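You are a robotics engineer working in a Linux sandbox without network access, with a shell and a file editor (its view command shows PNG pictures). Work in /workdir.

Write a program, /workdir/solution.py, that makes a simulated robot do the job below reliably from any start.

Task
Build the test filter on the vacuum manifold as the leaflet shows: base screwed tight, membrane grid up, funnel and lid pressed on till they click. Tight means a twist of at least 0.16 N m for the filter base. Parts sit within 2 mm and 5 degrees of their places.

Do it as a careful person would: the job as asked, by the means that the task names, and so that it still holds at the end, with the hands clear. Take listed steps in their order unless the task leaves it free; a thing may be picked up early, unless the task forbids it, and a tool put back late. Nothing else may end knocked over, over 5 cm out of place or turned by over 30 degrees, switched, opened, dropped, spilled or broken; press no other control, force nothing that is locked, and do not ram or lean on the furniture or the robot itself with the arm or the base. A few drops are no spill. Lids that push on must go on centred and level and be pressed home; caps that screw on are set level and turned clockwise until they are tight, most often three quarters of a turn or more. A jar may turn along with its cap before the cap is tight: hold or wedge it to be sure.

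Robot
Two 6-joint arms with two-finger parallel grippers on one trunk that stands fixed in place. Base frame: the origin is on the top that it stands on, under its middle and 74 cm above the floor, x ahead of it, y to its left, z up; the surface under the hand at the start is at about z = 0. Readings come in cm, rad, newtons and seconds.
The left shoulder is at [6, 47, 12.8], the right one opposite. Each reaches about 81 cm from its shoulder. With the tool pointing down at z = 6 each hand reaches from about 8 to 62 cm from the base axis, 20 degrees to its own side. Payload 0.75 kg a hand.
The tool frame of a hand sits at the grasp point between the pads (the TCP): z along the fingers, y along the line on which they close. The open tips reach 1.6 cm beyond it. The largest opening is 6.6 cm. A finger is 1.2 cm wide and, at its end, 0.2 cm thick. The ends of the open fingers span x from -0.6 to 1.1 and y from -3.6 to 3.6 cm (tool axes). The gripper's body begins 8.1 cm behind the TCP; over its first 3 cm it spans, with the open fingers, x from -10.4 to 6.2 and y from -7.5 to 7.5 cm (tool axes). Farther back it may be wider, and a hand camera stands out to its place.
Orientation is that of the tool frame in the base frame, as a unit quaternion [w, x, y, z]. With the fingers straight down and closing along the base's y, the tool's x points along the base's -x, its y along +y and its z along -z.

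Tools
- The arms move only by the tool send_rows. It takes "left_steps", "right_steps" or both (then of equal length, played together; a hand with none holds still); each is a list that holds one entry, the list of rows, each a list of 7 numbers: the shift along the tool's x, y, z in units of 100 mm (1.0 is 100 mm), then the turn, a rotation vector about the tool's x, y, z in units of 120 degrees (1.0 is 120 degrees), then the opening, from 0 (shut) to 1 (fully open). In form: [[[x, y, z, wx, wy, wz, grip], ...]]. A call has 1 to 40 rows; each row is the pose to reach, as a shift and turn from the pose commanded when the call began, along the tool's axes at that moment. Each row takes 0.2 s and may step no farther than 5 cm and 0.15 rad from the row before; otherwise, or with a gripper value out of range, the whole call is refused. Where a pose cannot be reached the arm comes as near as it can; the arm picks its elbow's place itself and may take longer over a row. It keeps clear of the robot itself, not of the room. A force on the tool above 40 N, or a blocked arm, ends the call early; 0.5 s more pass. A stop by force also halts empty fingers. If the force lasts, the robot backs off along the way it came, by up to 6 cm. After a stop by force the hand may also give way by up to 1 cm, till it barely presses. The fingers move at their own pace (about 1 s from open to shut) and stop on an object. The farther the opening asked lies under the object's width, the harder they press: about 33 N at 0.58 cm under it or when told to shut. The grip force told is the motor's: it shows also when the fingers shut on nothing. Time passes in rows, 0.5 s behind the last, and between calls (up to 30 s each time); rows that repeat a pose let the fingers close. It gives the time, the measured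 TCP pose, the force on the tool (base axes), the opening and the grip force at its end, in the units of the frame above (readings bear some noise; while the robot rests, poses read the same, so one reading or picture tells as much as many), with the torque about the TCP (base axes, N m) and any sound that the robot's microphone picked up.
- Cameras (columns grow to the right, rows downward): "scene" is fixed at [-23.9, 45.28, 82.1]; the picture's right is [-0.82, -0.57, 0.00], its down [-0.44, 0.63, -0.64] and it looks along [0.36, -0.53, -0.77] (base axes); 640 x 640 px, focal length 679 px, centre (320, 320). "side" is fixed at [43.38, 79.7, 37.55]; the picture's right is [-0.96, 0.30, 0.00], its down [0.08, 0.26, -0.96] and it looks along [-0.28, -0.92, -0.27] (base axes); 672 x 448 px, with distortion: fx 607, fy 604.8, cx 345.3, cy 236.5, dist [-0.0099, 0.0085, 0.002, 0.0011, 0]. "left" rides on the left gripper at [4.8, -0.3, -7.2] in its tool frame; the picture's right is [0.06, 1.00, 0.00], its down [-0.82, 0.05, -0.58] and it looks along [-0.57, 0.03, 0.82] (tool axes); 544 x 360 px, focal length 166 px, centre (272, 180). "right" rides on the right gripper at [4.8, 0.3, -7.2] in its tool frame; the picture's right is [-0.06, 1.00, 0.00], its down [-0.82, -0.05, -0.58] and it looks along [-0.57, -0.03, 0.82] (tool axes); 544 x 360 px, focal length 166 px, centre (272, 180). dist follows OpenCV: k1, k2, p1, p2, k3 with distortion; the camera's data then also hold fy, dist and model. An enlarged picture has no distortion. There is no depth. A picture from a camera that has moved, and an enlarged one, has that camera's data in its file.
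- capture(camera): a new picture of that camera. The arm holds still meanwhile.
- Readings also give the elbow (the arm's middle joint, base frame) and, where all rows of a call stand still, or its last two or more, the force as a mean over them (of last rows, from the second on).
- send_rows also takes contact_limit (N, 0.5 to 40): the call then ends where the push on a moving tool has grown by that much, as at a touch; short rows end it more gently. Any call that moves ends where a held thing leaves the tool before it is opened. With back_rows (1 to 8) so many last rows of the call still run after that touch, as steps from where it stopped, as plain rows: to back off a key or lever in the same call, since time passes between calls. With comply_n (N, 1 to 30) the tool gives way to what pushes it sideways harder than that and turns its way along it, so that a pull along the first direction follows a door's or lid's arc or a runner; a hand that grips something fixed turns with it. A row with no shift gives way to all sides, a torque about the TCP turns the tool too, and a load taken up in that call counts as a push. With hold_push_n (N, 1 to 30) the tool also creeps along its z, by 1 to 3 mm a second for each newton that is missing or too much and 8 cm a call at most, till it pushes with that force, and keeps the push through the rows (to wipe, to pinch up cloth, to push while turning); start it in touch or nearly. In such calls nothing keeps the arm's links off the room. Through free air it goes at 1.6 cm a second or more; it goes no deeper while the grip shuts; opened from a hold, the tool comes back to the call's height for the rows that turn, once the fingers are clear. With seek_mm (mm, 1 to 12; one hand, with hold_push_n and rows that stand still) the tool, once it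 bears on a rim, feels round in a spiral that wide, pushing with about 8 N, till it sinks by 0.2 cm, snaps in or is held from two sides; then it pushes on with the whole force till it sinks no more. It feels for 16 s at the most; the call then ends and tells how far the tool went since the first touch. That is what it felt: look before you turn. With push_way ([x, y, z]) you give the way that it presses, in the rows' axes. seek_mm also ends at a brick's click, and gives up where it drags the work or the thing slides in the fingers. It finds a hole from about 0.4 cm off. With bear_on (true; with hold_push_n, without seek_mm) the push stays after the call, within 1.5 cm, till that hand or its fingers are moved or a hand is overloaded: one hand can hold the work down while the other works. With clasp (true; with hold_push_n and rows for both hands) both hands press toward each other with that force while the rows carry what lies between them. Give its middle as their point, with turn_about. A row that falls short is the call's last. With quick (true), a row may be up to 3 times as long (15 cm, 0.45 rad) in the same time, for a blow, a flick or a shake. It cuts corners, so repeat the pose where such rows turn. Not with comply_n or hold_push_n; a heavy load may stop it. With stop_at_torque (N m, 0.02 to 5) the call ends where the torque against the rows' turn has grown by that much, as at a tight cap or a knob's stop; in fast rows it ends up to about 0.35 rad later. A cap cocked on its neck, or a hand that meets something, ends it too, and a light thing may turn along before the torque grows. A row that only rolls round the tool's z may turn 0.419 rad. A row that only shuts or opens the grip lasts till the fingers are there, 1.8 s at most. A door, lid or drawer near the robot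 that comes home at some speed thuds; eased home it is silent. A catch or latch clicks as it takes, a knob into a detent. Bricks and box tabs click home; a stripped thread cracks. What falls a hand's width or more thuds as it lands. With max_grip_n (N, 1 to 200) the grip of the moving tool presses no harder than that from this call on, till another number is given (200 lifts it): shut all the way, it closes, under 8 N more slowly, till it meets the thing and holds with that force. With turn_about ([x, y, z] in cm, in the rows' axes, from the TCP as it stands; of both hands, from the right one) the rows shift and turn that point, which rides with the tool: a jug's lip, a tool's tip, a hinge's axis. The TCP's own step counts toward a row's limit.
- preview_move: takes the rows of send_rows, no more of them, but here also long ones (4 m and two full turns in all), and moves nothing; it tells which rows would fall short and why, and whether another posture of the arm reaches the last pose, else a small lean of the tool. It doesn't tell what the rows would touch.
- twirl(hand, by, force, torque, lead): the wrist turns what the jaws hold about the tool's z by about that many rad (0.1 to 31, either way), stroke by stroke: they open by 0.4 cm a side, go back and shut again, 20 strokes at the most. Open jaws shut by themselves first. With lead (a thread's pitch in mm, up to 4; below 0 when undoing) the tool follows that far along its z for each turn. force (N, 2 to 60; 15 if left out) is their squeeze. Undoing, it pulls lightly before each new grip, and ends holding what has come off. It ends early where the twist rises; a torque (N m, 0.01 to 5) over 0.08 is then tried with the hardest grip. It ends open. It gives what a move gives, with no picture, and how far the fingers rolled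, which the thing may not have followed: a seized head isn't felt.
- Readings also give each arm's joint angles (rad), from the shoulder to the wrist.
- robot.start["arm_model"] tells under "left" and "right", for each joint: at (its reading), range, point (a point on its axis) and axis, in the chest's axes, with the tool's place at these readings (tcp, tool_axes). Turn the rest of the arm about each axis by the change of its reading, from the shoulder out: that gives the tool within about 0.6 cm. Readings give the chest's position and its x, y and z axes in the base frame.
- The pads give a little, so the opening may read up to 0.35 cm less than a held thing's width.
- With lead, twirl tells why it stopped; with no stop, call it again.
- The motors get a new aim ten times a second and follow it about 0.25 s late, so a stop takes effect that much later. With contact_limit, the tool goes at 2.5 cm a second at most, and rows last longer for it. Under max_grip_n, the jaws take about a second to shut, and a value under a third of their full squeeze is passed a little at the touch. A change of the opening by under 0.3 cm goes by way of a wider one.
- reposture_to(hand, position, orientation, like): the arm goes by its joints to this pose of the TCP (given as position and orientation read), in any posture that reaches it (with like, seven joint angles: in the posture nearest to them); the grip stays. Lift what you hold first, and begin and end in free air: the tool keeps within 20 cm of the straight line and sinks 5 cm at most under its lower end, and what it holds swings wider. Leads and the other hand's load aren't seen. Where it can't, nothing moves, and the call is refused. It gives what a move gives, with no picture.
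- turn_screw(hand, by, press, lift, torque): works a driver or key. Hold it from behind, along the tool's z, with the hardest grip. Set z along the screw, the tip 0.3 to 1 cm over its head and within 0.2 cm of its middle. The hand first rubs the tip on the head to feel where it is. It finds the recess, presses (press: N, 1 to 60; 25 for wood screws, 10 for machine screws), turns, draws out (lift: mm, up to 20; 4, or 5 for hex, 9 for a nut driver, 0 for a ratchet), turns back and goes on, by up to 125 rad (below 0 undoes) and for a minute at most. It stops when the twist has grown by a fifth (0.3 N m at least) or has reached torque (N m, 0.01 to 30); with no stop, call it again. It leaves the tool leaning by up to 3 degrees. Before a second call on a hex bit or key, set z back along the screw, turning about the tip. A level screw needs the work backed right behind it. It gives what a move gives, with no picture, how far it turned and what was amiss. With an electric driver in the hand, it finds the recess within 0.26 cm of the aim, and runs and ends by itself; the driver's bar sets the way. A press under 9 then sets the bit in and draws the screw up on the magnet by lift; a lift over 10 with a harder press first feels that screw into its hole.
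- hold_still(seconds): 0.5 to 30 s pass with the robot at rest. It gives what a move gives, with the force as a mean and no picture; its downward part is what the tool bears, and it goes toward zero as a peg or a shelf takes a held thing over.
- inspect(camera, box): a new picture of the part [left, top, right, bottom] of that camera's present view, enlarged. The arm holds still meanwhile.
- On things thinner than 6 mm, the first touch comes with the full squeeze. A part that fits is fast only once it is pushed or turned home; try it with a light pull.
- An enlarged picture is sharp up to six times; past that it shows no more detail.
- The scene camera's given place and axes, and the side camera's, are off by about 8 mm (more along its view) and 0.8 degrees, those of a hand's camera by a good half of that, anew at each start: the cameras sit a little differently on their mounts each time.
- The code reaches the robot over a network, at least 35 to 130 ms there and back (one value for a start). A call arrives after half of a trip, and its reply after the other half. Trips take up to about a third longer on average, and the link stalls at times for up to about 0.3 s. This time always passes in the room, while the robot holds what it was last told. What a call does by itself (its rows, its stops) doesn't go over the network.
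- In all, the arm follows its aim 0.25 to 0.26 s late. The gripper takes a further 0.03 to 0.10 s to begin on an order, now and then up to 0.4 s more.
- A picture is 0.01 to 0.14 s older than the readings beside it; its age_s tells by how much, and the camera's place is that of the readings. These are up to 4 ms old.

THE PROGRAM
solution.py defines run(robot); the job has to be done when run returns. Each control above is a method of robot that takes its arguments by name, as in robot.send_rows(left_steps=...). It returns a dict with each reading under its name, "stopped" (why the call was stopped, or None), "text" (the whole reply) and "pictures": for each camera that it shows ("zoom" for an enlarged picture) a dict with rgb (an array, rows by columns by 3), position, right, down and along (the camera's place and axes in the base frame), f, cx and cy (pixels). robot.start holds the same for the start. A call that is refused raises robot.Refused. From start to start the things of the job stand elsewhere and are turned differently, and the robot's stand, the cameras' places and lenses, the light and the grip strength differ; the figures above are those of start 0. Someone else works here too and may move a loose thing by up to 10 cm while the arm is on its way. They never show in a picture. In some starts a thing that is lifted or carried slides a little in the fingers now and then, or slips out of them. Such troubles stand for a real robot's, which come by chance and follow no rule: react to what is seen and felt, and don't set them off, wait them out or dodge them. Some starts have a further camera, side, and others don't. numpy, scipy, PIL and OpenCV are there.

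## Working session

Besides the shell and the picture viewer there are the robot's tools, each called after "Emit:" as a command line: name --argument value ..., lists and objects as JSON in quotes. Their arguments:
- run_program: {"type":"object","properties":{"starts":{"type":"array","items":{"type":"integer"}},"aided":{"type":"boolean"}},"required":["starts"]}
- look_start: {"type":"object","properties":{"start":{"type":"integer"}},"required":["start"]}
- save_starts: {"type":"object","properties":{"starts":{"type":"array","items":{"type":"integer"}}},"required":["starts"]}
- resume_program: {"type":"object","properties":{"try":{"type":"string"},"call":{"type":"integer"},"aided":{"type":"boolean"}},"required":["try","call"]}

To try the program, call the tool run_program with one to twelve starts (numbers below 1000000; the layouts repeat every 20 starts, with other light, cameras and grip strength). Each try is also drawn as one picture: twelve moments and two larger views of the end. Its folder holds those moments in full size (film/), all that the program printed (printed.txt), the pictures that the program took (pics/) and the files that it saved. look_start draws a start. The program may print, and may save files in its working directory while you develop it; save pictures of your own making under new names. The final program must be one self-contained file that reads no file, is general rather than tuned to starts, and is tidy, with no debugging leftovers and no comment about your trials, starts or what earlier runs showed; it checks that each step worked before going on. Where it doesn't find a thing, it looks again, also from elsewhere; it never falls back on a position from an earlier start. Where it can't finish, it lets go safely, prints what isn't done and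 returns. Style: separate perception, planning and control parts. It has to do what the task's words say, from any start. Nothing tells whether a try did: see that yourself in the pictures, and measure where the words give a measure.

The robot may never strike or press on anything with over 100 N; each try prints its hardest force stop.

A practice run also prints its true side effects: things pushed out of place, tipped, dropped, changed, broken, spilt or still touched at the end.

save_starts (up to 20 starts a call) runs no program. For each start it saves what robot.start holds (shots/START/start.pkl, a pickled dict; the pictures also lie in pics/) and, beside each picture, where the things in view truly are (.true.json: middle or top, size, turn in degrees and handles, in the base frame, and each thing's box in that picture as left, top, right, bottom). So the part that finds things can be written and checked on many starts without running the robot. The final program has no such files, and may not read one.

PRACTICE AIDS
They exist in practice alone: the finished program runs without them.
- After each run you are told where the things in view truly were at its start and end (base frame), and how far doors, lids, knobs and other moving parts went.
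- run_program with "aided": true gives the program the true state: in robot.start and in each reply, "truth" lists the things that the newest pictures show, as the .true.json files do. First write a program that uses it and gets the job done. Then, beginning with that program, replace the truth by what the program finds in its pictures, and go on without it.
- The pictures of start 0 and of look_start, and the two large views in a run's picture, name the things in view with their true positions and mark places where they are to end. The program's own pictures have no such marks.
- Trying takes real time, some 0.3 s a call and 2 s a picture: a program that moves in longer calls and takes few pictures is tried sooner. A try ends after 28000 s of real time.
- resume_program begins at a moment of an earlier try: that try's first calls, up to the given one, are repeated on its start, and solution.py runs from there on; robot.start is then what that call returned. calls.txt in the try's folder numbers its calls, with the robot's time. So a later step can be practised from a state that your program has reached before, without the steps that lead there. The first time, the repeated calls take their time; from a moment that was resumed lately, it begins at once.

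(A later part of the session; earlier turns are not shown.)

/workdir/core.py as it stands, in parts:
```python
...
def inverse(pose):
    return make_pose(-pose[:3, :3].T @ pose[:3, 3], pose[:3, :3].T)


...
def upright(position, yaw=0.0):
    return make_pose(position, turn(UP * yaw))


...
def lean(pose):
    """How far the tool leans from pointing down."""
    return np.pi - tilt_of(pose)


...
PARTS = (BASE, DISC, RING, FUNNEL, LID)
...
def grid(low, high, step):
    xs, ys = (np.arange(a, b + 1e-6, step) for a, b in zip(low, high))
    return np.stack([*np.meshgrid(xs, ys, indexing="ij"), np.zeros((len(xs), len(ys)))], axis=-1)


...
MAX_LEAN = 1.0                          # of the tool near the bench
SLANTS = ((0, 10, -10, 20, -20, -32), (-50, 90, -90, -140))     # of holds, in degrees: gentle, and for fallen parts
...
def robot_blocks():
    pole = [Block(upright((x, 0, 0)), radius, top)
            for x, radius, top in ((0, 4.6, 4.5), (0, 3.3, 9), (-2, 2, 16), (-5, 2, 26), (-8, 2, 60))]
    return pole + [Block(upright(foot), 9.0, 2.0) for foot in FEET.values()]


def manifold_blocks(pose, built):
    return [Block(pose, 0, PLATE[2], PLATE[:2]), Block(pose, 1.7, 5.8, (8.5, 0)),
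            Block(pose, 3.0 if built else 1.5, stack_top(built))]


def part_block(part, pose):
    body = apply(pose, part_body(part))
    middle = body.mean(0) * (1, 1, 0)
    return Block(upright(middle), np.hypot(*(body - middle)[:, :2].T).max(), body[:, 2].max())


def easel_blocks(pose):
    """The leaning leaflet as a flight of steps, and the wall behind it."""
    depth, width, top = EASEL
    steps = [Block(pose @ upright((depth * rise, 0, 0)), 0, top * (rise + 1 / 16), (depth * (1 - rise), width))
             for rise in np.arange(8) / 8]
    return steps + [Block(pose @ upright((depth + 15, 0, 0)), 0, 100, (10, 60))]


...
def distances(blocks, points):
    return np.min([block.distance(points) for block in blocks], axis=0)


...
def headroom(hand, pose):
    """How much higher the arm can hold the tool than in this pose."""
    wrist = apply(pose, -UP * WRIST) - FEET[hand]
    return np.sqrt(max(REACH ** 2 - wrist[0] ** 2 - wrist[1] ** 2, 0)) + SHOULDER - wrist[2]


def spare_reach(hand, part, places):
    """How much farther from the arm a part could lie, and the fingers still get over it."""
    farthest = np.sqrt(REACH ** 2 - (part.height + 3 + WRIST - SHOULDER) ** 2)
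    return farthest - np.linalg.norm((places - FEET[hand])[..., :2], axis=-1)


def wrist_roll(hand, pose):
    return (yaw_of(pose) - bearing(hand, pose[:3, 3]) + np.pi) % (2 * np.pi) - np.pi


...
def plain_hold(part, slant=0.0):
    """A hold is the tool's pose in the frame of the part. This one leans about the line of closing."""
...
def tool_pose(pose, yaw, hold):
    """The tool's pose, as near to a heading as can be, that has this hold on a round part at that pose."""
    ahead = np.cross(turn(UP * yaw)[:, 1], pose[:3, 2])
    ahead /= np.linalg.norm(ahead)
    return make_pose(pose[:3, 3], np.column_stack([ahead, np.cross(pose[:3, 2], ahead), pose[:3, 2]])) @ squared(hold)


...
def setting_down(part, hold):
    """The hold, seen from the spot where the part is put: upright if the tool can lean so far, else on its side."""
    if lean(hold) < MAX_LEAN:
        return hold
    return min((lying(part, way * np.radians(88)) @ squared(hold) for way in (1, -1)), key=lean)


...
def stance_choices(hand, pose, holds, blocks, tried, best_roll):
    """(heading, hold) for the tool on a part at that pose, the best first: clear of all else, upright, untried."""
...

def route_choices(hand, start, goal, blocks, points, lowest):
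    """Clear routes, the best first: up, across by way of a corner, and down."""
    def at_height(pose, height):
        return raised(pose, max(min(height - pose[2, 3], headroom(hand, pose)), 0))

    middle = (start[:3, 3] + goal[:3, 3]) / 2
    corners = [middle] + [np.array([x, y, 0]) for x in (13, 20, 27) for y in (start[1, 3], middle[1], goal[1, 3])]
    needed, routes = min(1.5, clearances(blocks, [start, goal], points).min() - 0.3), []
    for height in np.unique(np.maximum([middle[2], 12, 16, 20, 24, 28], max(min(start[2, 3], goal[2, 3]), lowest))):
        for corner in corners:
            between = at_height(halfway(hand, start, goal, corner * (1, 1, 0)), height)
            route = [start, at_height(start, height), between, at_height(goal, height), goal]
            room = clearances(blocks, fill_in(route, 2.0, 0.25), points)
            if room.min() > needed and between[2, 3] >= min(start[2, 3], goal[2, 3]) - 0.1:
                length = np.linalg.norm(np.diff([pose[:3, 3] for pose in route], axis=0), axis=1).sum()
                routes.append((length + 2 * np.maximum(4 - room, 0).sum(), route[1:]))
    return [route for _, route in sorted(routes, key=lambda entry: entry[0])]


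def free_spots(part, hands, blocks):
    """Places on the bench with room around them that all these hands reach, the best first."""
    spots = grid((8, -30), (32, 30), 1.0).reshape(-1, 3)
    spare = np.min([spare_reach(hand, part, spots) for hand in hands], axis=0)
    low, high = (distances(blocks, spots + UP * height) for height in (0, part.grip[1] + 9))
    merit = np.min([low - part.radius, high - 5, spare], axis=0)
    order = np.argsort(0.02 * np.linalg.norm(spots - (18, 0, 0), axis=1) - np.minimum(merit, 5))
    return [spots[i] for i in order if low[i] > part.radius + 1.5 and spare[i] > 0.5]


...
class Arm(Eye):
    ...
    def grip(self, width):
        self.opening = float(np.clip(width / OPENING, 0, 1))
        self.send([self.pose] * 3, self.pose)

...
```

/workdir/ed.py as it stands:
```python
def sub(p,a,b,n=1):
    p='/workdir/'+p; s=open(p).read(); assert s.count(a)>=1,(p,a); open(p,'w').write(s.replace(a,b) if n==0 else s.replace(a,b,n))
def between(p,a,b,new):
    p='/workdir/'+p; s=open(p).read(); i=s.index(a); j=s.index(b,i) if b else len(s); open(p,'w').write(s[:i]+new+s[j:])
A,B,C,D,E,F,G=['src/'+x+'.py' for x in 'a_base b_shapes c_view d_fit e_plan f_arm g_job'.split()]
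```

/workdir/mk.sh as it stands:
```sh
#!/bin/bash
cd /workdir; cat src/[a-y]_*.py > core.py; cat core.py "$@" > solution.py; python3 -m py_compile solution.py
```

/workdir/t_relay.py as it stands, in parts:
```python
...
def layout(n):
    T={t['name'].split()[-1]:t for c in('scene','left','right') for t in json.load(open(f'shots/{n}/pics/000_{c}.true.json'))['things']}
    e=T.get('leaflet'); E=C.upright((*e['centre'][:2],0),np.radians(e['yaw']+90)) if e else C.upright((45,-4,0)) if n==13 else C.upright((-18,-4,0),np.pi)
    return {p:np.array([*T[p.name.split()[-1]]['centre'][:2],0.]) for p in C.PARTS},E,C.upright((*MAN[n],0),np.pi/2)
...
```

Emit:
run_program --starts '[176,177,178,179,180,181,182,183,184,185,186,187]' --aided true

```text
start 176: the program ran to its end; ended at 805 s after 960 calls; force stops 0; side effects: none; picture: runs/037_start176/film.png
truly, at the start (base frame, cm): support disc middle [28.0, 10.9, 0.5], turned 34.0 degrees; membrane ring middle [18.6, -24.1, 0.5], turned 106.0 degrees; filter base middle [27.0, -33.6, 1.8], turned 145.0 degrees; filter funnel middle [7.0, -11.0, 3.8], turned -91.0 degrees; vented lid middle [11.2, 9.9, 1.3], turned 48.0 degrees; leaflet middle [43.9, -14.9, 13.3], turned -86.0 degrees
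truly, at the end (base frame, cm): support disc middle [18.0, -5.0, 11.2], turned 109.0 degrees; membrane ring middle [18.0, -5.0, 11.6], turned 41.0 degrees; filter base middle [18.0, -5.0, 9.3], turned 109.0 degrees; filter funnel middle [18.0, -5.0, 14.5], turned -165.0 degrees; vented lid middle [18.0, -5.0, 18.8], turned 58.0 degrees; leaflet middle [43.9, -14.9, 13.3], turned -86.0 degrees
vented lid: it is not seen clearly
The filter is built.

start 177: the program ran to its end; ended at 690 s after 790 calls; force stops 0; side effects: none; picture: runs/037_start177/film.png
truly, at the start (base frame, cm): support disc middle [26.0, 5.1, 0.5], turned -139.0 degrees; membrane ring middle [24.0, 13.5, 0.5], turned -40.0 degrees; filter base middle [4.7, 12.4, 1.8], turned 89.0 degrees; filter funnel middle [20.2, -19.2, 3.8], turned -136.0 degrees; vented lid middle [20.2, -8.8, 1.3], turned 90.0 degrees
truly, at the end (base frame, cm): support disc middle [12.0, 5.1, 11.2], turned -86.0 degrees; membrane ring middle [12.0, 5.1, 11.6], turned 27.0 degrees; filter base middle [12.0, 5.0, 9.3], turned 115.0 degrees; filter funnel middle [12.0, 5.0, 14.5], turned -61.0 degrees; vented lid middle [12.0, 5.0, 18.8], turned 153.0 degrees
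The filter is built.

start 178: the program ran to its end; ended at 839 s after 928 calls; force stops 0; side effects: none; picture: runs/037_start178/film.png
truly, at the start (base frame, cm): support disc middle [9.2, -0.7, 0.5], turned 115.0 degrees; membrane ring middle [14.5, -35.0, 0.5], turned -112.0 degrees; filter base middle [2.3, -14.4, 1.8], turned -175.0 degrees; filter funnel middle [13.9, 19.0, 3.8], turned -79.0 degrees; vented lid middle [35.8, 28.6, 1.3], turned -179.0 degrees; leaflet middle [36.4, -1.8, 13.3], turned -99.0 degrees
truly, at the end (base frame, cm): support disc middle [18.0, -5.0, 11.2], turned -33.0 degrees; membrane ring middle [18.0, -5.0, 11.6], turned -177.0 degrees; filter base middle [18.0, -5.0, 9.3], turned -176.0 degrees; filter funnel middle [18.0, -5.0, 14.5], turned -148.0 degrees; vented lid middle [18.0, -5.0, 18.8], turned -80.0 degrees
filter base: it is not seen clearly
The filter is built.

start 179: the program ran to its end; ended at 835 s after 905 calls; force stops 0; side effects: none; picture: runs/037_start179/film.png
truly, at the start (base frame, cm): support disc middle [5.0, -14.6, 0.5], turned 107.0 degrees; membrane ring middle [24.3, 10.7, 0.5], turned -101.0 degrees; filter base middle [15.3, 12.8, 1.8], turned -94.0 degrees; filter funnel middle [23.4, -4.0, 3.8], turned 62.0 degrees; vented lid middle [30.6, -34.7, 1.3], turned 159.0 degrees
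truly, at the end (base frame, cm): support disc middle [12.0, -5.0, 11.2], turned -94.0 degrees; membrane ring middle [12.0, -5.0, 11.6], turned 174.0 degrees; filter base middle [12.0, -5.0, 9.3], turned 126.0 degrees; filter funnel middle [12.0, -5.0, 14.5], turned 8.0 degrees; vented lid middle [12.0, -5.0, 18.8], turned 129.0 degrees
The filter is built.

start 180: the program ran to its end; ended at 1324 s after 1501 calls; force stops 0; side effects: test lid is still touched; picture: runs/037_start180/film.png
truly, at the start (base frame, cm): support disc middle [31.2, 22.1, 0.5], turned 89.0 degrees; membrane ring middle [16.1, -36.8, 0.5], turned -167.0 degrees; filter base middle [28.6, -19.2, 1.8], turned 140.0 degrees; filter funnel middle [28.5, 1.0, 3.8], turned 145.0 degrees; vented lid middle [10.1, 32.0, 1.3], turned 159.0 degrees; leaflet middle [51.2, -4.2, 13.3], turned -89.0 degrees
truly, at the end (base frame, cm): support disc middle [18.0, -5.0, 11.2], turned -45.0 degrees; membrane ring middle [18.0, -5.0, 11.6], turned 129.0 degrees; filter base middle [18.0, -5.0, 9.3], turned 93.0 degrees; filter funnel middle [18.0, -5.0, 14.6], turned 148.0 degrees; vented lid middle [18.2, -4.9, 23.3], turned 124.0 degrees; leaflet middle [51.2, -4.2, 13.3], turned -89.0 degrees
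support disc: it is not seen clearly
filter funnel: stopped in row 12 (right hand): the held thing left the tool; the commanded pose is now the measured one
filter funnel: the building arm gets no level hold on it
filter funnel: the building arm gets no level hold on it
DEV ABORT

start 181: the program ran to its end; ended at 915 s after 1069 calls; force stops 0; side effects: none; picture: runs/037_start181/film.png
truly, at the start (base frame, cm): support disc middle [32.0, 16.6, 0.5], turned -159.0 degrees; membrane ring middle [6.0, -33.7, 0.5], turned -25.0 degrees; filter base middle [1.5, -14.9, 1.8], turned -5.0 degrees; filter funnel middle [19.5, 15.7, 3.8], turned 66.0 degrees; vented lid middle [0.1, 23.3, 1.3], turned -119.0 degrees; leaflet middle [43.5, -14.8, 13.3], turned -103.0 degrees
truly, at the end (base frame, cm): support disc middle [18.0, -5.0, 11.2], turned 125.0 degrees; membrane ring middle [18.0, -5.0, 11.6], turned -111.0 degrees; filter base middle [18.0, -5.0, 9.3], turned -92.0 degrees; filter funnel middle [18.0, -5.0, 14.5], turned 9.0 degrees; vented lid middle [18.0, -5.0, 18.8], turned -136.0 degrees; leaflet middle [43.5, -14.8, 13.3], turned -103.0 degrees
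filter base: it is not seen clearly
The filter is built.

start 182: the program ran to its end; ended at 772 s after 917 calls; force stops 0; side effects: none; picture: runs/037_start182/film.png
truly, at the start (base frame, cm): support disc middle [20.0, 6.1, 0.5], turned 104.0 degrees; membrane ring middle [8.5, 22.5, 0.5], turned 56.0 degrees; filter base middle [17.5, 21.3, 1.8], turned 28.0 degrees; filter funnel middle [7.7, -12.4, 3.8], turned -51.0 degrees; vented lid middle [22.4, -9.0, 1.3], turned 22.0 degrees
truly, at the end (base frame, cm): support disc middle [12.0, 5.1, 11.2], turned -81.0 degrees; membrane ring middle [12.0, 5.1, 11.6], turned 96.0 degrees; filter base middle [12.0, 5.0, 9.3], turned 119.0 degrees; filter funnel middle [12.0, 5.0, 14.5], turned 6.0 degrees; vented lid middle [12.0, 5.0, 18.8], turned 92.0 degrees
The filter is built.

start 183: the program ran to its end; ended at 743 s after 844 calls; force stops 0; side effects: none; picture: runs/037_start183/film.png
truly, at the start (base frame, cm): support disc middle [30.8, 11.8, 0.5], turned 0.0 degrees; membrane ring middle [12.6, -25.7, 0.5], turned 63.0 degrees; filter base middle [29.6, -10.3, 1.8], turned -116.0 degrees; filter funnel middle [9.5, 32.3, 3.8], turned 40.0 degrees; vented lid middle [0.6, 20.4, 1.3], turned -17.0 degrees; leaflet middle [48.9, -1.4, 13.3], turned -89.0 degrees
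truly, at the end (base frame, cm): support disc middle [18.0, 5.0, 11.2], turned 52.0 degrees; membrane ring middle [18.0, 5.0, 11.6], turned 113.0 degrees; filter base middle [18.0, 5.0, 9.3], turned -61.0 degrees; filter funnel middle [18.0, 5.0, 14.5], turned 120.0 degrees; vented lid middle [18.0, 5.0, 18.8], turned 85.0 degrees
The filter is built.

start 184: the program ran to its end; ended at 714 s after 749 calls; force stops 0; side effects: none; picture: runs/037_start184/film.png
truly, at the start (base frame, cm): support disc middle [24.1, 39.6, 0.5], turned -73.0 degrees; membrane ring middle [5.7, -9.3, 0.5], turned 128.0 degrees; filter base middle [20.1, -17.1, 1.8], turned -146.0 degrees; filter funnel middle [9.1, 12.6, 3.8], turned 50.0 degrees; vented lid middle [16.2, 28.8, 1.3], turned 50.0 degrees
truly, at the end (base frame, cm): support disc middle [18.0, 5.0, 11.2], turned -57.0 degrees; membrane ring middle [18.0, 5.0, 11.6], turned -125.0 degrees; filter base middle [18.0, 5.0, 9.3], turned -28.0 degrees; filter funnel middle [18.0, 5.0, 14.5], turned 136.0 degrees; vented lid middle [18.0, 5.0, 18.8], turned 102.0 degrees
The filter is built.

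start 185: the program ran to its end; ended at 876 s after 982 calls; force stops 0; side effects: none; picture: runs/037_start185/film.png
truly, at the start (base frame, cm): support disc middle [1.5, 8.7, 0.5], turned -96.0 degrees; membrane ring middle [25.8, -7.9, 0.5], turned -130.0 degrees; filter base middle [15.4, -15.4, 1.8], turned 73.0 degrees; filter funnel middle [3.7, -11.6, 3.8], turned -136.0 degrees; vented lid middle [24.7, 19.8, 1.3], turned 10.0 degrees; leaflet middle [47.2, -4.0, 13.3], turned -96.0 degrees
truly, at the end (base frame, cm): support disc middle [18.0, 5.0, 11.2], turned -24.0 degrees; membrane ring middle [18.0, 5.0, 11.6], turned -65.0 degrees; filter base middle [18.0, 5.0, 9.3], turned 117.0 degrees; filter funnel middle [18.0, 5.0, 14.5], turned -86.0 degrees; vented lid middle [18.0, 5.0, 18.8], turned 67.0 degrees
The filter is built.

start 186: the program ran to its end; ended at 816 s after 894 calls; force stops 0; side effects: none; picture: runs/037_start186/film.png
truly, at the start (base frame, cm): support disc middle [7.4, 10.0, 0.5], turned -177.0 degrees; membrane ring middle [11.3, -23.1, 0.5], turned -93.0 degrees; filter base middle [10.8, -7.4, 1.8], turned 85.0 degrees; filter funnel middle [15.4, 16.0, 3.8], turned -48.0 degrees; vented lid middle [35.7, 10.1, 1.3], turned 85.0 degrees; leaflet middle [43.6, -18.9, 13.3], turned -91.0 degrees
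truly, at the end (base frame, cm): support disc middle [18.0, -5.0, 11.2], turned 94.0 degrees; membrane ring middle [18.0, -5.0, 11.6], turned 163.0 degrees; filter base middle [18.0, -5.0, 9.3], turned 98.0 degrees; filter funnel middle [18.0, -5.0, 14.5], turned -162.0 degrees; vented lid middle [18.0, -5.0, 18.8], turned -5.0 degrees; leaflet middle [43.6, -18.9, 13.3], turned -91.0 degrees
The filter is built.

start 187: the program ran to its end; ended at 919 s after 979 calls; force stops 0; side effects: none; picture: runs/037_start187/film.png
truly, at the start (base frame, cm): support disc middle [15.5, -33.2, 0.5], turned 70.0 degrees; membrane ring middle [30.1, 22.3, 0.5], turned 76.0 degrees; filter base middle [20.6, 4.8, 1.8], turned 36.0 degrees; filter funnel middle [28.2, -21.6, 3.8], turned -65.0 degrees; vented lid middle [30.2, -8.8, 1.3], turned 12.0 degrees
truly, at the end (base frame, cm): support disc middle [12.0, 5.0, 11.2], turned 161.0 degrees; membrane ring middle [12.0, 5.0, 11.6], turned 122.0 degrees; filter base middle [12.0, 5.0, 9.3], turned 137.0 degrees; filter funnel middle [12.0, 5.0, 14.5], turned 18.0 degrees; vented lid middle [12.0, 5.0, 18.8], turned 91.0 degrees
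support disc: it is not seen clearly
The filter is built.
```

```bash
cd /workdir; W=175 ./lg runs/037_start180 "over |\]    hold|EXP" | awk -F'[][]' '$2>=480' | awk '/   hold/{if(h++>=1)next} !/   hold/{h=0} {print}' | head -80; grep -a "EXP loosened" runs/037*/log.txt | sed 's/.*EXP//' | tr '\n' ';'
```

```text
[506]    hold [ 0.   -0.01  1.86] [-0.1 -0.1] 4.78
[542] PLACED [ 0.01  0.02 -0.08] [0.1 1.2] snaps 0 T[18.0, -5.0] z11.1 tilt0 yaw129.0
[542] ===== filter funnel T[28.5, 1.0] z0.0 tilt0 yaw145.0
[549] over right [27.95  1.35 -0.54] yaw 66 lean 0 2 calls
[587]    hold [-0.09 -0.02  6.87] [0.7 0.1] 5.64
[589] CALL   STOP stopped in row 12 (right hand): the held thing left the tool; the commanded pose is now the measured one  [24.18, -0.84, 23.1] [-5.7, -11.8, -4.5] [-0.28, 0.
[589] !!! set_on stopped in row 12 (right hand): the held thing left the tool; the commanded pose is now the measured one
[601] ===== filter funnel T[36.7, -4.5] z-0.9 tilt90 yaw56.0
[606] over right [32.84 -1.89  2.7 ] None 0 calls
[609] over left [32.84 -1.89  2.7 ] None 2 calls
[612] over right [32.84 -1.89  2.7 ] yaw 149 lean 90 2 calls
[658]    hold [-4.23 -0.04  0.62] [57.3  0.1] 5.65
[658] put_down
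[660] over right [31. -3.  0.] yaw -30 lean 2 2 calls
[698] over right [33.8  -4.26  2.45] None 0 calls
[701] over right [33.8  -4.26  2.45] yaw -33 lean 90 2 calls
[738]    hold [-3.93 -0.05  0.76] [57.3  0.4] 5.61
[738] put_down
[740] over right [31. -6.  0.] yaw -16 lean 2 2 calls
[776] over right [34.1  -7.12  2.48] None 0 calls
[779] over right [34.1  -7.12  2.48] yaw -20 lean 90 2 calls
[813]    hold [-3.91 -0.04  0.71] [57.3  0.1] 5.64
[813] put_down
[815] over right [31. -9.  0.] yaw -33 lean 2 2 calls
[852] over right [ 33.31 -11.06   2.57] None 0 calls
[855] over right [ 33.31 -11.06   2.57] yaw -37 lean 90 2 calls
[887]    hold [-3.99 -0.06  0.72] [57.3  0.6] 5.6
[887] put_down
[889] over right [ 31. -12.   0.] yaw -36 lean 2 2 calls
[919] !!! install the building arm gets no level hold on it
[929] ===== filter funnel T[31.2, -12.3] z-0.6 tilt90 yaw-126.0
[934] over right [ 34.05 -13.71   2.88] None 0 calls
[937] over right [ 34.05 -13.71   2.88] yaw -40 lean 90 2 calls
[970]    hold [-3.97 -0.05  0.78] [57.3  0.4] 5.62
[970] put_down
[972] over right [ 31. -15.   0.] yaw -38 lean 2 2 calls
[1007] over right [ 33.93 -17.25   2.68] None 0 calls
[1010] over right [ 33.93 -17.25   2.68] yaw -43 lean 90 2 calls
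[1042]    hold [-3.97 -0.04  0.77] [57.3  0.3] 5.61
[1042] put_down
[1044] over right [ 29. -18.   0.] yaw -23 lean 2 2 calls
[1079] over right [ 32.39 -19.38   2.68] None 0 calls
[1082] over right [ 32.39 -19.38   2.68] yaw 151 lean 50 2 calls
[1088] over right [ 31.78 -19.45   2.51] yaw -28 lean 90 2 calls
[1117]    hold [-3.93 -0.04  0.91] [57.3  0.2] 5.64
[1117] put_down
[1119] over right [ 23. -21.   0.] yaw -33 lean 2 2 calls
[1148] over right [ 25.51 -23.03   2.67] None 0 calls
[1151] over right [ 25.51 -23.03   2.67] yaw 141 lean 50 2 calls
[1196]    hold [3.88 0.   3.72] [-43.8  -0.1] 5.68
[1196] put_down
[1206] over right [ 12. -21.   0.] yaw 62 lean 50 10 calls
[1233] !!! install the building arm gets no level hold on it
[1243] ===== filter funnel T[12.6, -21.0] z0.0 tilt0 yaw-132.0
[1250] over right [ 12.23 -20.64  -0.41] yaw 77 lean 0 2 calls
[1285]    hold [-0.07 -0.01  6.06] [-0.  -0.1] 5.67
[1323] CALL  {'hold_push_n': 3}  ['heard: snap'] [17.7, -4.54, 16.93] [2.8, 11.2, 3.9] [-0.69, 0.14, 0.07] 5.67
[1323] EXP deaf
[1324]    hold [-0.09 -0.02  6.07] [0.  0.1] 5.67
[1355] PLACED [ 0.03 -0.02  0.04] [0.  0.1] snaps 1 T[18.0, -5.0] z10.7 tilt0 yaw148.0
[1357] PLACED [ 0.03 -0.02  0.02] [-0.   0.1] snaps 1 T[18.0, -5.0] z10.7 tilt0 yaw148.0
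[1379] CALL    ['heard: pop'] [17.84, -4.5, 16.86] [-6.1, -9.9, -5.9] [0.29, -0.07, -0.07] 5.62
[1379] EXP loosened 4 0
[1396] PLACED [ 0.02 -0.03  0.12] [0.2 0. ] snaps 0 T[18.0, -5.0] z10.9 tilt0 yaw148.0
[1396] ===== vented lid T[10.1, 32.0] z0.0 tilt0 yaw159.0
[1405] over left [ 9.57 32.12 -0.44] yaw -92 lean 0 6 calls
[1427]    hold [-0.11  0.05  3.18] [-0.2  0.1] 1.68
[1427] put_down
[1429] over left [30.  0.  0.] yaw -63 lean 0 2 calls
[1461] over right [28.71  0.5  -0.07] yaw 64 lean 0 4 calls
[1491]    hold [-0.05 -0.02  3.21] [0.2 0.3] 1.67
[1501] END real 1249 cpu 93
 loosened 2 0; loosened 4 0; loosened 0 0; loosened 11 0; loosened 4 0; loosened 10 0; loosened 3 0; loosened 0 0; loosened 8 0; loosened 11 0; loosened 3 0; loosened 11 1;
```

```bash
cd /workdir; cat t_relay.py | head -40; cat src/d_fit.py | sed -n 1,252p
```

```text
import pickle,json,numpy as np,core as C
np.set_printoptions(precision=0,suppress=True)
MAN={0:(18,-5),1:(18,-5),2:(11.8,5),3:(18,5),4:(18,5),5:(18,5),6:(18,-5),7:(11.8,5),8:(18,-5),9:(18,-5),10:(18,-5),11:(18,5),12:(11.8,5),13:(18,5),14:(18,-5),15:(18,-5),16:(18,-5),17:(11.8,5),18:(18,-5),19:(11.8,-5)}
def layout(n):
    T={t['name'].split()[-1]:t for c in('scene','left','right') for t in json.load(open(f'shots/{n}/pics/000_{c}.true.json'))['things']}
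    e=T.get('leaflet'); E=C.upright((*e['centre'][:2],0),np.radians(e['yaw']+90)) if e else C.upright((45,-4,0)) if n==13 else C.upright((-18,-4,0),np.pi)
    return {p:np.array([*T[p.name.split()[-1]]['centre'][:2],0.]) for p in C.PARTS},E,C.upright((*MAN[n],0),np.pi/2)
if __name__=='__main__':
  for n in range(20):
    S,E,M=layout(n); b='left' if M[1,3]>0 else 'right'; o='right' if b=='left' else 'left'; top=9; out=[]
    for p in C.PARTS:
        s=S.pop(p); B=C.robot_blocks()+C.easel_blocks(E)+C.manifold_blocks(M,top)+[C.Block(C.upright(x),q.radius,q.height) for q,x in S.items()]
        room=lambda h,s:max([C.clearances(B,[C.raised(C.tool_pose(C.upright(s),y,H),z) for z in(0,4,8)],C.gripper_points(6.6)).min() for _,y,H in C.stance_choices(h,s,[C.plain_hold(p)],B)[:4]]+[-9])
        if C.ceiling(b,s)>p.height+6: out.append(f'{p.name.split()[-1][:4]} ok {room(b,s):.1f}')
        else:
            f=C.free_spots(p,{b,o},B)
            out.append(f'{p.name.split()[-1][:4]} {room(o,s):.1f} R'+(f'{f[0][:2]} low {C.distances(B,f[0])-p.radius:.1f} {room(o,f[0]):.1f}/{room(b,f[0]):.1f}' if f else 'NONE'))
        top=p.seat+p.height
    print(n,b[0],' | '.join(out))
# ======================================================================================
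# Perception: fitting known shapes to a picture
# ======================================================================================


@dataclass
class Contour:
    """Points of an edge, in an order that has the inside on the left as the camera sees it."""
    points: np.ndarray
    tangents: np.ndarray
    channel: str
    inside: int
    outline: bool = True


@dataclass
class Fit:
    pose: np.ndarray
    support: float     # the share of the edge points in sight that the picture bears out
    count: int         # how many these are


def line(start, end, channel, count):
    start, end = np.array(start, float), np.array(end, float)
    direction = (end - start) / np.linalg.norm(end - start)
    return Contour(np.linspace(start, end, count), np.tile(direction, (count, 1)), channel, 1)


def rim_contours(rims, eye):
    """The stretches of these rims that the eye sees, and the flanks if the first rim is above the last."""
    heading, contours = np.arctan2(eye[1], eye[0]), []

    def grazing(rim):
        return np.arccos(min(rim.radius / max(np.hypot(eye[0], eye[1]), 1e-3), 1.0))

    def points_of(rim, angles):
        return np.column_stack([rim.radius * np.cos(heading + angles), rim.radius * np.sin(heading + angles),
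                                np.full(len(angles), rim.height)])

    for rim in rims:
        around = np.linspace(-np.pi, np.pi, int(24 + 24 * rim.radius), endpoint=False)
        near = abs(around) < grazing(rim)
        seen = {"near": near, "far": ~near, "under": np.full(len(near), eye[2] < -0.5 * np.hypot(*eye[:2]))}[rim.side]
        points = points_of(rim, around)
        for other in rims:
            if rim.outline and other.outline and other is not rim:
                crossing = eye + (points - eye) * (other.height - eye[2]) / (rim.height - eye[2])
                seen &= np.hypot(crossing[:, 0], crossing[:, 1]) > other.radius - 0.01
        if seen.any():
            tangents = np.cross(UP, points) / rim.radius
            contours.append(Contour(points[seen], tangents[seen], rim.channel, rim.inside, rim.outline))
    if rims[0].height - rims[-1].height > 0.5 and grazing(rims[0]) > 0.3:
        for side in (1, -1):
            ends = [points_of(rim, np.array([side * grazing(rim)]))[0] for rim in rims[1::-1]]
            contours.append(line(*ends[::side], rims[0].channel, 2 + int(3 * (rims[0].height - rims[1].height))))
    return contours


def passes_by(eye, points, drum):
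    """Whether the lines of sight to these points miss a cylinder."""
    radius, low, high, _ = drum
    rays = points - eye
    ends = np.sort((np.array([[low], [high]]) - eye[2]) / (rays[:, 2] + 1e-9), axis=0)
    nearest = np.clip(-(rays[:, :2] @ eye[:2]) / (rays[:, :2] ** 2).sum(1), *ends)
    return np.linalg.norm(eye[:2] + nearest[:, None] * rays[:, :2], axis=1) > radius + 0.02


def solid_contours(part, eye):
    """The outline of a part from any side, and those of its marks that face the eye."""
    contours = []
    for drum in part.drums:
        radius, low, high, channel = drum
        rims = [Rim(radius, z, "far" if way * (eye[2] - z) > 0 else "near", channel, 1 if eye[2] > z else -1)
                for z, way in ((high, 1), (low, -1))]
        for contour in rim_contours(rims, eye):
            free = np.all([passes_by(eye, contour.points, other) for other in part.drums if other is not drum], axis=0)
            if free.any():
                contours.append(Contour(contour.points[free], contour.tangents[free], channel, contour.inside))
    marks = part.marks + tuple(rim for rim in part.rims if not rim.outline and eye[2] > np.hypot(*eye[:2]))
    return contours + [replace(contour, outline=mark in part.marks) for mark in marks
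                       for contour in rim_contours([mark], eye)]


def plate_contours():
    (length, width, top), contours = PLATE, []
    for side in (1, -1):
        mirror = np.array([side, side, 1])
        for start, end, count in (((length - 0.4, width), (0.4 - length, width), 50),
                                  ((length, 0.4 - width), (length, -TAB[1] - 0.5), 14),
                                  ((length, TAB[1] + 0.5), (length, width - 0.4), 14)):
            contours.append(line(mirror * (*start, top), mirror * (*end, top), "grey", count))
    return contours


def stack_contours(built, eye):
    """The outline of the highest fixed part on the manifold, in the manifold's frame."""
    part = FUNNEL if FUNNEL in built else BASE
    return rim_contours([replace(rim, height=rim.height + part.seat) for rim in part.rims if rim.outline], eye)


def project_contour(view, contour, pose):
    """A contour's points, their pixels, and its directions along and inward in the picture."""
    points = apply(pose, contour.points)
    pixels = view.project(points)
    along = view.project(points + 0.01 * contour.tangents @ pose[:3, :3].T) - pixels
    along /= np.maximum(np.linalg.norm(along, axis=1, keepdims=True), 1e-9)
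    return points, pixels, along, along[:, ::-1] * (1, -1)


def find_edges(view, contour, pose, reach, hidden):
    """Looks across a contour for its edge. Gives points, normals, edge pixels, strengths, in sight."""
    points, pixels, along, normals = project_contour(view, contour, pose)
    steps = np.arange(-np.ceil(reach) - 4, np.ceil(reach) + 5)
    across = pixels[:, None] + steps[:, None] * normals[:, None]
    lanes = across + np.array([-2, 0, 2])[:, None, None, None] * along[:, None]
    profiles = [view.sample(channel, lanes).mean(0) for channel in view.channels[contour.channel]]
    slope = np.max(4.5 * contour.inside * gaussian_filter1d(profiles, 1.2, axis=2, order=1), axis=0)
    free = view.shows(across, 4) & (view.sample(hidden, across) < 0.5)
    crest = (slope >= np.roll(slope, 1, 1)) & (slope > np.roll(slope, -1, 1)) & (abs(steps) <= reach + 0.5)
    merit = np.minimum(slope, 0.9 + 0.1 * slope) * crest * free * np.exp(-0.5 * (steps / reach) ** 2)
    best, each = np.clip(merit.argmax(1), 1, len(steps) - 2), np.arange(len(points))
    before, at, after = (slope[each, best + k] for k in (-1, 0, 1))
    found = steps[best] + np.clip(0.5 * (before - after) / np.minimum(before - 2 * at + after, -1e-6), -1, 1)
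    strength = ramp(at, 0.15, 0.5) * (merit.max(1) > 0)
    return points, normals, pixels + found[:, None] * normals, strength, free[:, len(steps) // 2]


def slide_shape(view, contours, pose, search, slack, hidden):
    """Shifts a pose sideways, by up to search (px), to where its outline fits best."""
    steps = np.arange(-search, search + 1, slack / 2)
    shifts = np.stack(np.meshgrid(steps, steps), axis=-1).reshape(-1, 1, 2)
    score, middles = 0.0, []
    for contour in contours:
        points, pixels, _, normals = (x[::2] for x in project_contour(view, contour, pose))
        within, without = pixels + shifts + slack * normals, pixels + shifts - slack * normals
        step = np.max([contour.inside * (view.sample(channel, within) - view.sample(channel, without))
                       for channel in view.channels[contour.channel]], axis=0)
        blind = np.maximum(view.sample(hidden, within, 1.0), view.sample(hidden, without, 1.0))
        score = score + np.where(blind > 0.5, 0.3, np.clip(step, -0.3, 0.8)).sum(1)
        middles.append(points)
    middle = np.vstack(middles).mean(0)
    moved = view.lift(view.project(middle) + shifts[np.argmax(score), 0], middle[2])
    return make_pose(moved - middle) @ pose


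def fit_shape(view, shape, guess, shift, tilt, search, hidden=None):
    """Fits a shape's pose to the picture.

    shape(eye) gives the contours seen from an eye in the shape's frame. The pose may leave the
    guess by about shift and tilt. The outline is also sought as far as search to each side of
    the guess, and lower and higher.
    """
    hidden = np.zeros(view.rgb.shape[:2], np.float32) if hidden is None else hidden
    outline = [c for c in shape(apply(inverse(guess), view.camera[:3, 3])) if c.outline]
    depth = apply(inverse(view.camera) @ guess, np.vstack([c.points for c in outline]))[:, 2].mean()
    per_cm = view.focal / max(depth, 3.0)
    best = refine_shape(view, shape, guess, shift, tilt, per_cm, hidden)
    for rise in (0, -0.5, 0.5, -1.0, 1.0, -1.6, 1.6):
        if best.support < 0.9:
            start = make_pose(UP * rise) @ guess
            start = slide_shape(view, outline, start, search * per_cm, max(0.2 * per_cm, 2.0), hidden)
            fit = refine_shape(view, shape, start, shift, tilt, per_cm, hidden)
            best = fit if fit.support > best.support + 0.03 else best
    return best


def refine_shape(view, shape, guess, shift, tilt, per_cm, hidden):
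    """Draws the contours to the nearest edges, from a good guess."""
    pose = guess
    prior = np.diag(1 / np.r_[shift * np.ones(3), tilt * np.ones(3)] ** 2)
    for pixels in np.geomspace(max(0.3 * per_cm, 4.0), 2.5, 6):
        contours = [c for c in shape(apply(inverse(pose), view.camera[:3, 3])) if c.outline or pixels < 7]
        found = [find_edges(view, c, pose, pixels, hidden) for c in contours]
        points, normals, edges, strength, in_sight = (np.concatenate(x) for x in zip(*found))
        local = apply(inverse(pose), points)
        for scale in pixels * np.array([1.0, 0.6, 0.35, 0.25]):
            points = apply(pose, local)
            here = view.project(points)
            errors = ((edges - here) * normals).sum(1)
            slopes = np.column_stack([((view.project(points + 1e-3 * axis) - here) * normals).sum(1) * 1e3
                                      for axis in np.eye(3)])
            jacobian = np.hstack([slopes, np.cross(points - pose[:3, 3], slopes)])
            trust = strength / (1 + (errors / scale) ** 2) ** 2 / (3 * scale) ** 2
            step = np.linalg.solve(jacobian.T @ (jacobian * trust[:, None]) + prior,
                                   jacobian.T @ (trust * errors) - prior @ offset(guess, pose))
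            pose = make_pose(pose[:3, 3] + step[:3], turn(step[3:]) @ pose[:3, :3])
    good = in_sight & (strength > 0.2) & (abs(errors) < 1.5)
    return Fit(pose, good.sum() / max(in_sight.sum(), 1), int(good.sum()))


def fit_any_way_up(view, part, spot, hidden):
    """Fits a part that stands or lies at about that spot, whichever way bears out the most edges."""
    per_cm, fits = view.focal / apply(inverse(view.camera), spot)[2], []
    for tilt in (0,) + part.lies:
        for yaw in np.radians(np.arange(0, 360 if tilt % 180 else 1, 15)):
            guess = upright(spot, yaw) @ lying(part, np.radians(tilt))
            outline = [c for c in solid_contours(part, apply(inverse(guess), view.camera[:3, 3])) if c.outline]
            for search in (3.5, 0.5):
                slack = max(0.1 * (search + 1) * per_cm, 2.0)
                guess = slide_shape(view, outline, guess, search * per_cm, slack, hidden)
            fits.append(refine_shape(view, lambda eye: solid_contours(part, eye), guess, 0.7, 0.1, per_cm, hidden))
    return max(fits, key=lambda fit: fit.support * fit.count)


def finger_contours(opening):
    """The outline of the fingertips, in the tool frame."""
    contours = []
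    for side in (1, -1):
        corners = (FINGERTIP + (0, opening / 2, 0)) * (1, side, 1)
        for first, count in ((0, 16), (2, 12), (3, 20)):
            start, end = corners[first:first + 2][::side]
            contours.append(line(0.92 * start + 0.08 * end, 0.08 * start + 0.92 * end, "dark", count))
    return contours


def finger_bodies(opening):
    return [(FINGER + (0, opening / 2, 0)) * (1, side, 1) for side in (1, -1)]


def round_body(circles):
    around = np.linspace(0, 2 * np.pi, 24, endpoint=False)
    return np.array([(r * np.cos(a), r * np.sin(a), z) for r, z in circles for a in around])


def part_body(part, margin=0.0):
    circles = [(part.radius, z) for z in part.band] + [(rim.radius, rim.height) for rim in part.rims]
    return round_body([(r + margin, z) for r, z in circles + [(0.6 * part.radius, 0.0)]])


def lying(part, tilt):
    """The pose of a part that rests on the bench with its middle over the origin, tipped toward x."""
    pose = make_pose(rotation=turn((0, tilt, 0))) @ make_pose(-UP * part.height / 2)
    return make_pose(-UP * apply(pose, part_body(part))[:, 2].min()) @ pose


def manifold_bodies(built):
    """The pipe with its hose barb, and the nipple or the parts built on it."""
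    pipe = [(x, 1.7 * np.cos(a), 4 + 1.7 * np.sin(a)) for x in (-7, 7) for a in np.arange(8) * np.pi / 4]
    top = stack_top(built)
    stack = round_body([(1.5, 5), (1.5, 7.8)] + ([(3.0, 10), (3.0, top)] if built else [(1.0, top)]))
    return [np.array(pipe + [(-10, 0, 4), (10, 0, 4)]), stack]


def cover(view, bodies, margin=5):
    """The pixels that these convex bodies hide."""
    mask = np.zeros(view.rgb.shape[:2], np.uint8)
    for body in bodies:
        cv2.fillConvexPoly(mask, cv2.convexHull(np.clip(view.project(body), -2e4, 2e4).astype(np.int32)), 1)
    return cv2.dilate(mask, np.ones((2 * margin + 1,) * 2, np.uint8)).astype(np.float32)
```

```bash
cd /workdir; ./mk.sh; cat > t_lying.py <<'E'
import numpy as np, core as C, sys
from t_relay import layout
def free_spots(part,hands,blocks,sat):
    spots=C.grid((8,-30),(32,30),1.0).reshape(-1,3)
    spare=np.min([C.spare_reach(h,part,spots) for h in hands],axis=0)
    low,high=(C.distances(blocks,spots+C.UP*h) for h in (0,part.grip[1]+9))
    merit=np.min([low-part.radius,high-5,spare],axis=0)
    order=np.argsort(0.02*np.linalg.norm(spots-(18,0,0),axis=1)-np.minimum(merit,sat))
    return [spots[i] for i in order if low[i]>part.radius+1.5 and spare[i]>0.5]
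for part in (C.FUNNEL,C.BASE):
 for sat in (5,8,12):
  res=[]
  for n in range(20):
    S,E,M=layout(n); b='left' if M[1,3]>0 else 'right'; k=C.PARTS.index(part)
    B=C.robot_blocks()+C.easel_blocks(E)+C.manifold_blocks(M,list(C.PARTS[:k]))+[C.part_block(q,C.upright(S[q])) for q in C.PARTS[k+1:]]
    r=''
    for sl in (90,-90):
        hold=C.plain_hold(part,np.radians(sl)); ok='n'
        for spot in free_spots(part,{b},B,sat)[:40:4]:
            st=C.stance_choices(b,C.upright(spot),[C.setting_down(part,hold)],B,[],1.4)
            if st:
                pose=C.tool_pose(C.upright(spot),*st[0])@C.inverse(hold)
                nx=[s for s in C.stance_choices(b,pose,[C.plain_hold(part,np.radians(-50))],B,[],0) if C.headroom(b,C.tool_pose(pose,*s))>3]
                ok='+' if nx else '-'; break
        r+=ok
    res.append(r+(str(spot[:2].astype(int)).replace(' ',',') if n%5==0 else ''))
  print(part.name,sat,*res)
E
python3 t_lying.py
```

```text
filter funnel 5 --[31,-3] ++ -+ -- ++ --[31,10] ++ -+ ++ ++ ++[,,8,-20] -- -+ ++ -- -+[,30,-17] ++ -+ +- -+
filter funnel 8 -+[,30,-22] ++ ++ +- ++ ++[10,24] ++ ++ ++ ++ +-[,10,-24] +- ++ +- +- ++[,10,-24] ++ ++ +- -+
filter funnel 12 ++[,27,-28] +- ++ +- ++ ++[,8,25] +- ++ ++ +- +-[,,8,-25] ++ ++ ++ ++ ++[,27,-28] +- ++ +- -+
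filter base 5 --[,31,-12] ++ ++ -+ ++ --[31,10] +- -+ ++ +- ++[,,8,-20] -- +- ++ -- -+[,30,-17] ++ ++ +- +-
filter base 8 -+[,30,-22] +- ++ +- ++ ++[,8,24] +- ++ ++ +- +-[,,8,-24] +- ++ ++ ++ -+[,29,-23] ++ +- +- -+
filter base 12 ++[,29,-28] +- ++ +- ++ ++[,9,26] +- ++ ++ +- +-[,,9,-26] +- ++ ++ ++ ++[,29,-28] ++ ++ +- -+
```

```bash
cd /workdir; python3 - <<'E'
from ed import *
sub(E,'''def route_choices(''','''def can_stand_up(hand, part, pose, blocks):
    """Whether the arm gets such a hold on a lying part that it can then stand it up."""
    stances = stance_choices(hand, pose, [plain_hold(part, np.radians(SLANTS[1][0]))], blocks, [], 0.0)
    return any(headroom(hand, tool_pose(pose, *stance)) > 3 for stance in stances)


def laying_choices(hand, spot, part, hold, blocks):
    """Stances in which a carried part is put on a spot. One that stays on its side goes across the arm."""
    if lean(hold) < MAX_LEAN:
        return stance_choices(hand, spot, [hold], blocks, [], 0.0)
    stances = stance_choices(hand, spot, [setting_down(part, hold)], blocks, [], 1.4)
    return sorted(stances, key=lambda s: not can_stand_up(hand, part, tool_pose(spot, *s) @ inverse(hold), blocks))


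def route_choices(''')
sub(E,'np.minimum(merit, 5))','np.minimum(merit, 10))')
E
./mk.sh; cat > t_lying.py <<'E'
import numpy as np, core as C, sys
from t_relay import layout
for part in (C.FUNNEL,C.BASE):
  res=[]
  for n in range(20):
    S,E,M=layout(n); b='left' if M[1,3]>0 else 'right'; k=C.PARTS.index(part)
    B=C.robot_blocks()+C.easel_blocks(E)+C.manifold_blocks(M,list(C.PARTS[:k]))+[C.part_block(q,C.upright(S[q])) for q in C.PARTS[k+1:]]
    r=''
    for sl in (90,-90):
        hold=C.plain_hold(part,np.radians(sl)); ok='n'
        for spot in C.free_spots(part,{b},B)[:40:4]:
            st=C.laying_choices(b,C.upright(spot),part,hold,B)
            if st:
                pose=C.tool_pose(C.upright(spot),*st[0])@C.inverse(hold)
                ok='+' if C.can_stand_up(b,part,pose,B) else '-'; ok+='%.0f'%np.degrees(C.wrist_roll(b,C.tool_pose(C.upright(spot),*st[0]))); break
        r+=ok
    res.append(r+str(spot[:2].astype(int).tolist()).replace(' ',''))
  print(part.name,*res)
E
python3 t_lying.py
```

```text
filter funnel +-75+-75[26,-26] +-75+75[17,-28] +-75+-75[30,8] +-75+75[26,26] +-75+-75[31,30] +-75+-75[8,25] +-75+75[20,-28] +-75+-75[30,8] +-75+-75[20,-28] +-75+75[20,-28] +-75+75[8,-25] +-75+-75[8,25] +-75+-75[30,8] +-75+75[26,26] +-75+-75[24,-27] +-75+-75[26,-26] +-75+75[20,-28] +-75+-75[30,8] +-75+75[8,-25] +75+-75[30,-8]
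filter base +-77+-73[29,-26] +-77+73[19,-28] +-76+-74[32,16] +-77+73[27,27] +-77+73[30,29] +-77+-73[9,26] +-77+88[23,-30] +-76+-74[30,7] +-77+-73[28,-30] +-77+73[20,-30] +-77+73[9,-26] +-77+73[28,25] +-78+-73[12,28] +-77+-73[9,26] +-77+-73[9,-26] +-77+-73[29,-26] +-78+-72[8,-29] +-77+73[19,28] +-77+73[8,-23] +76+-74[32,-19]
```

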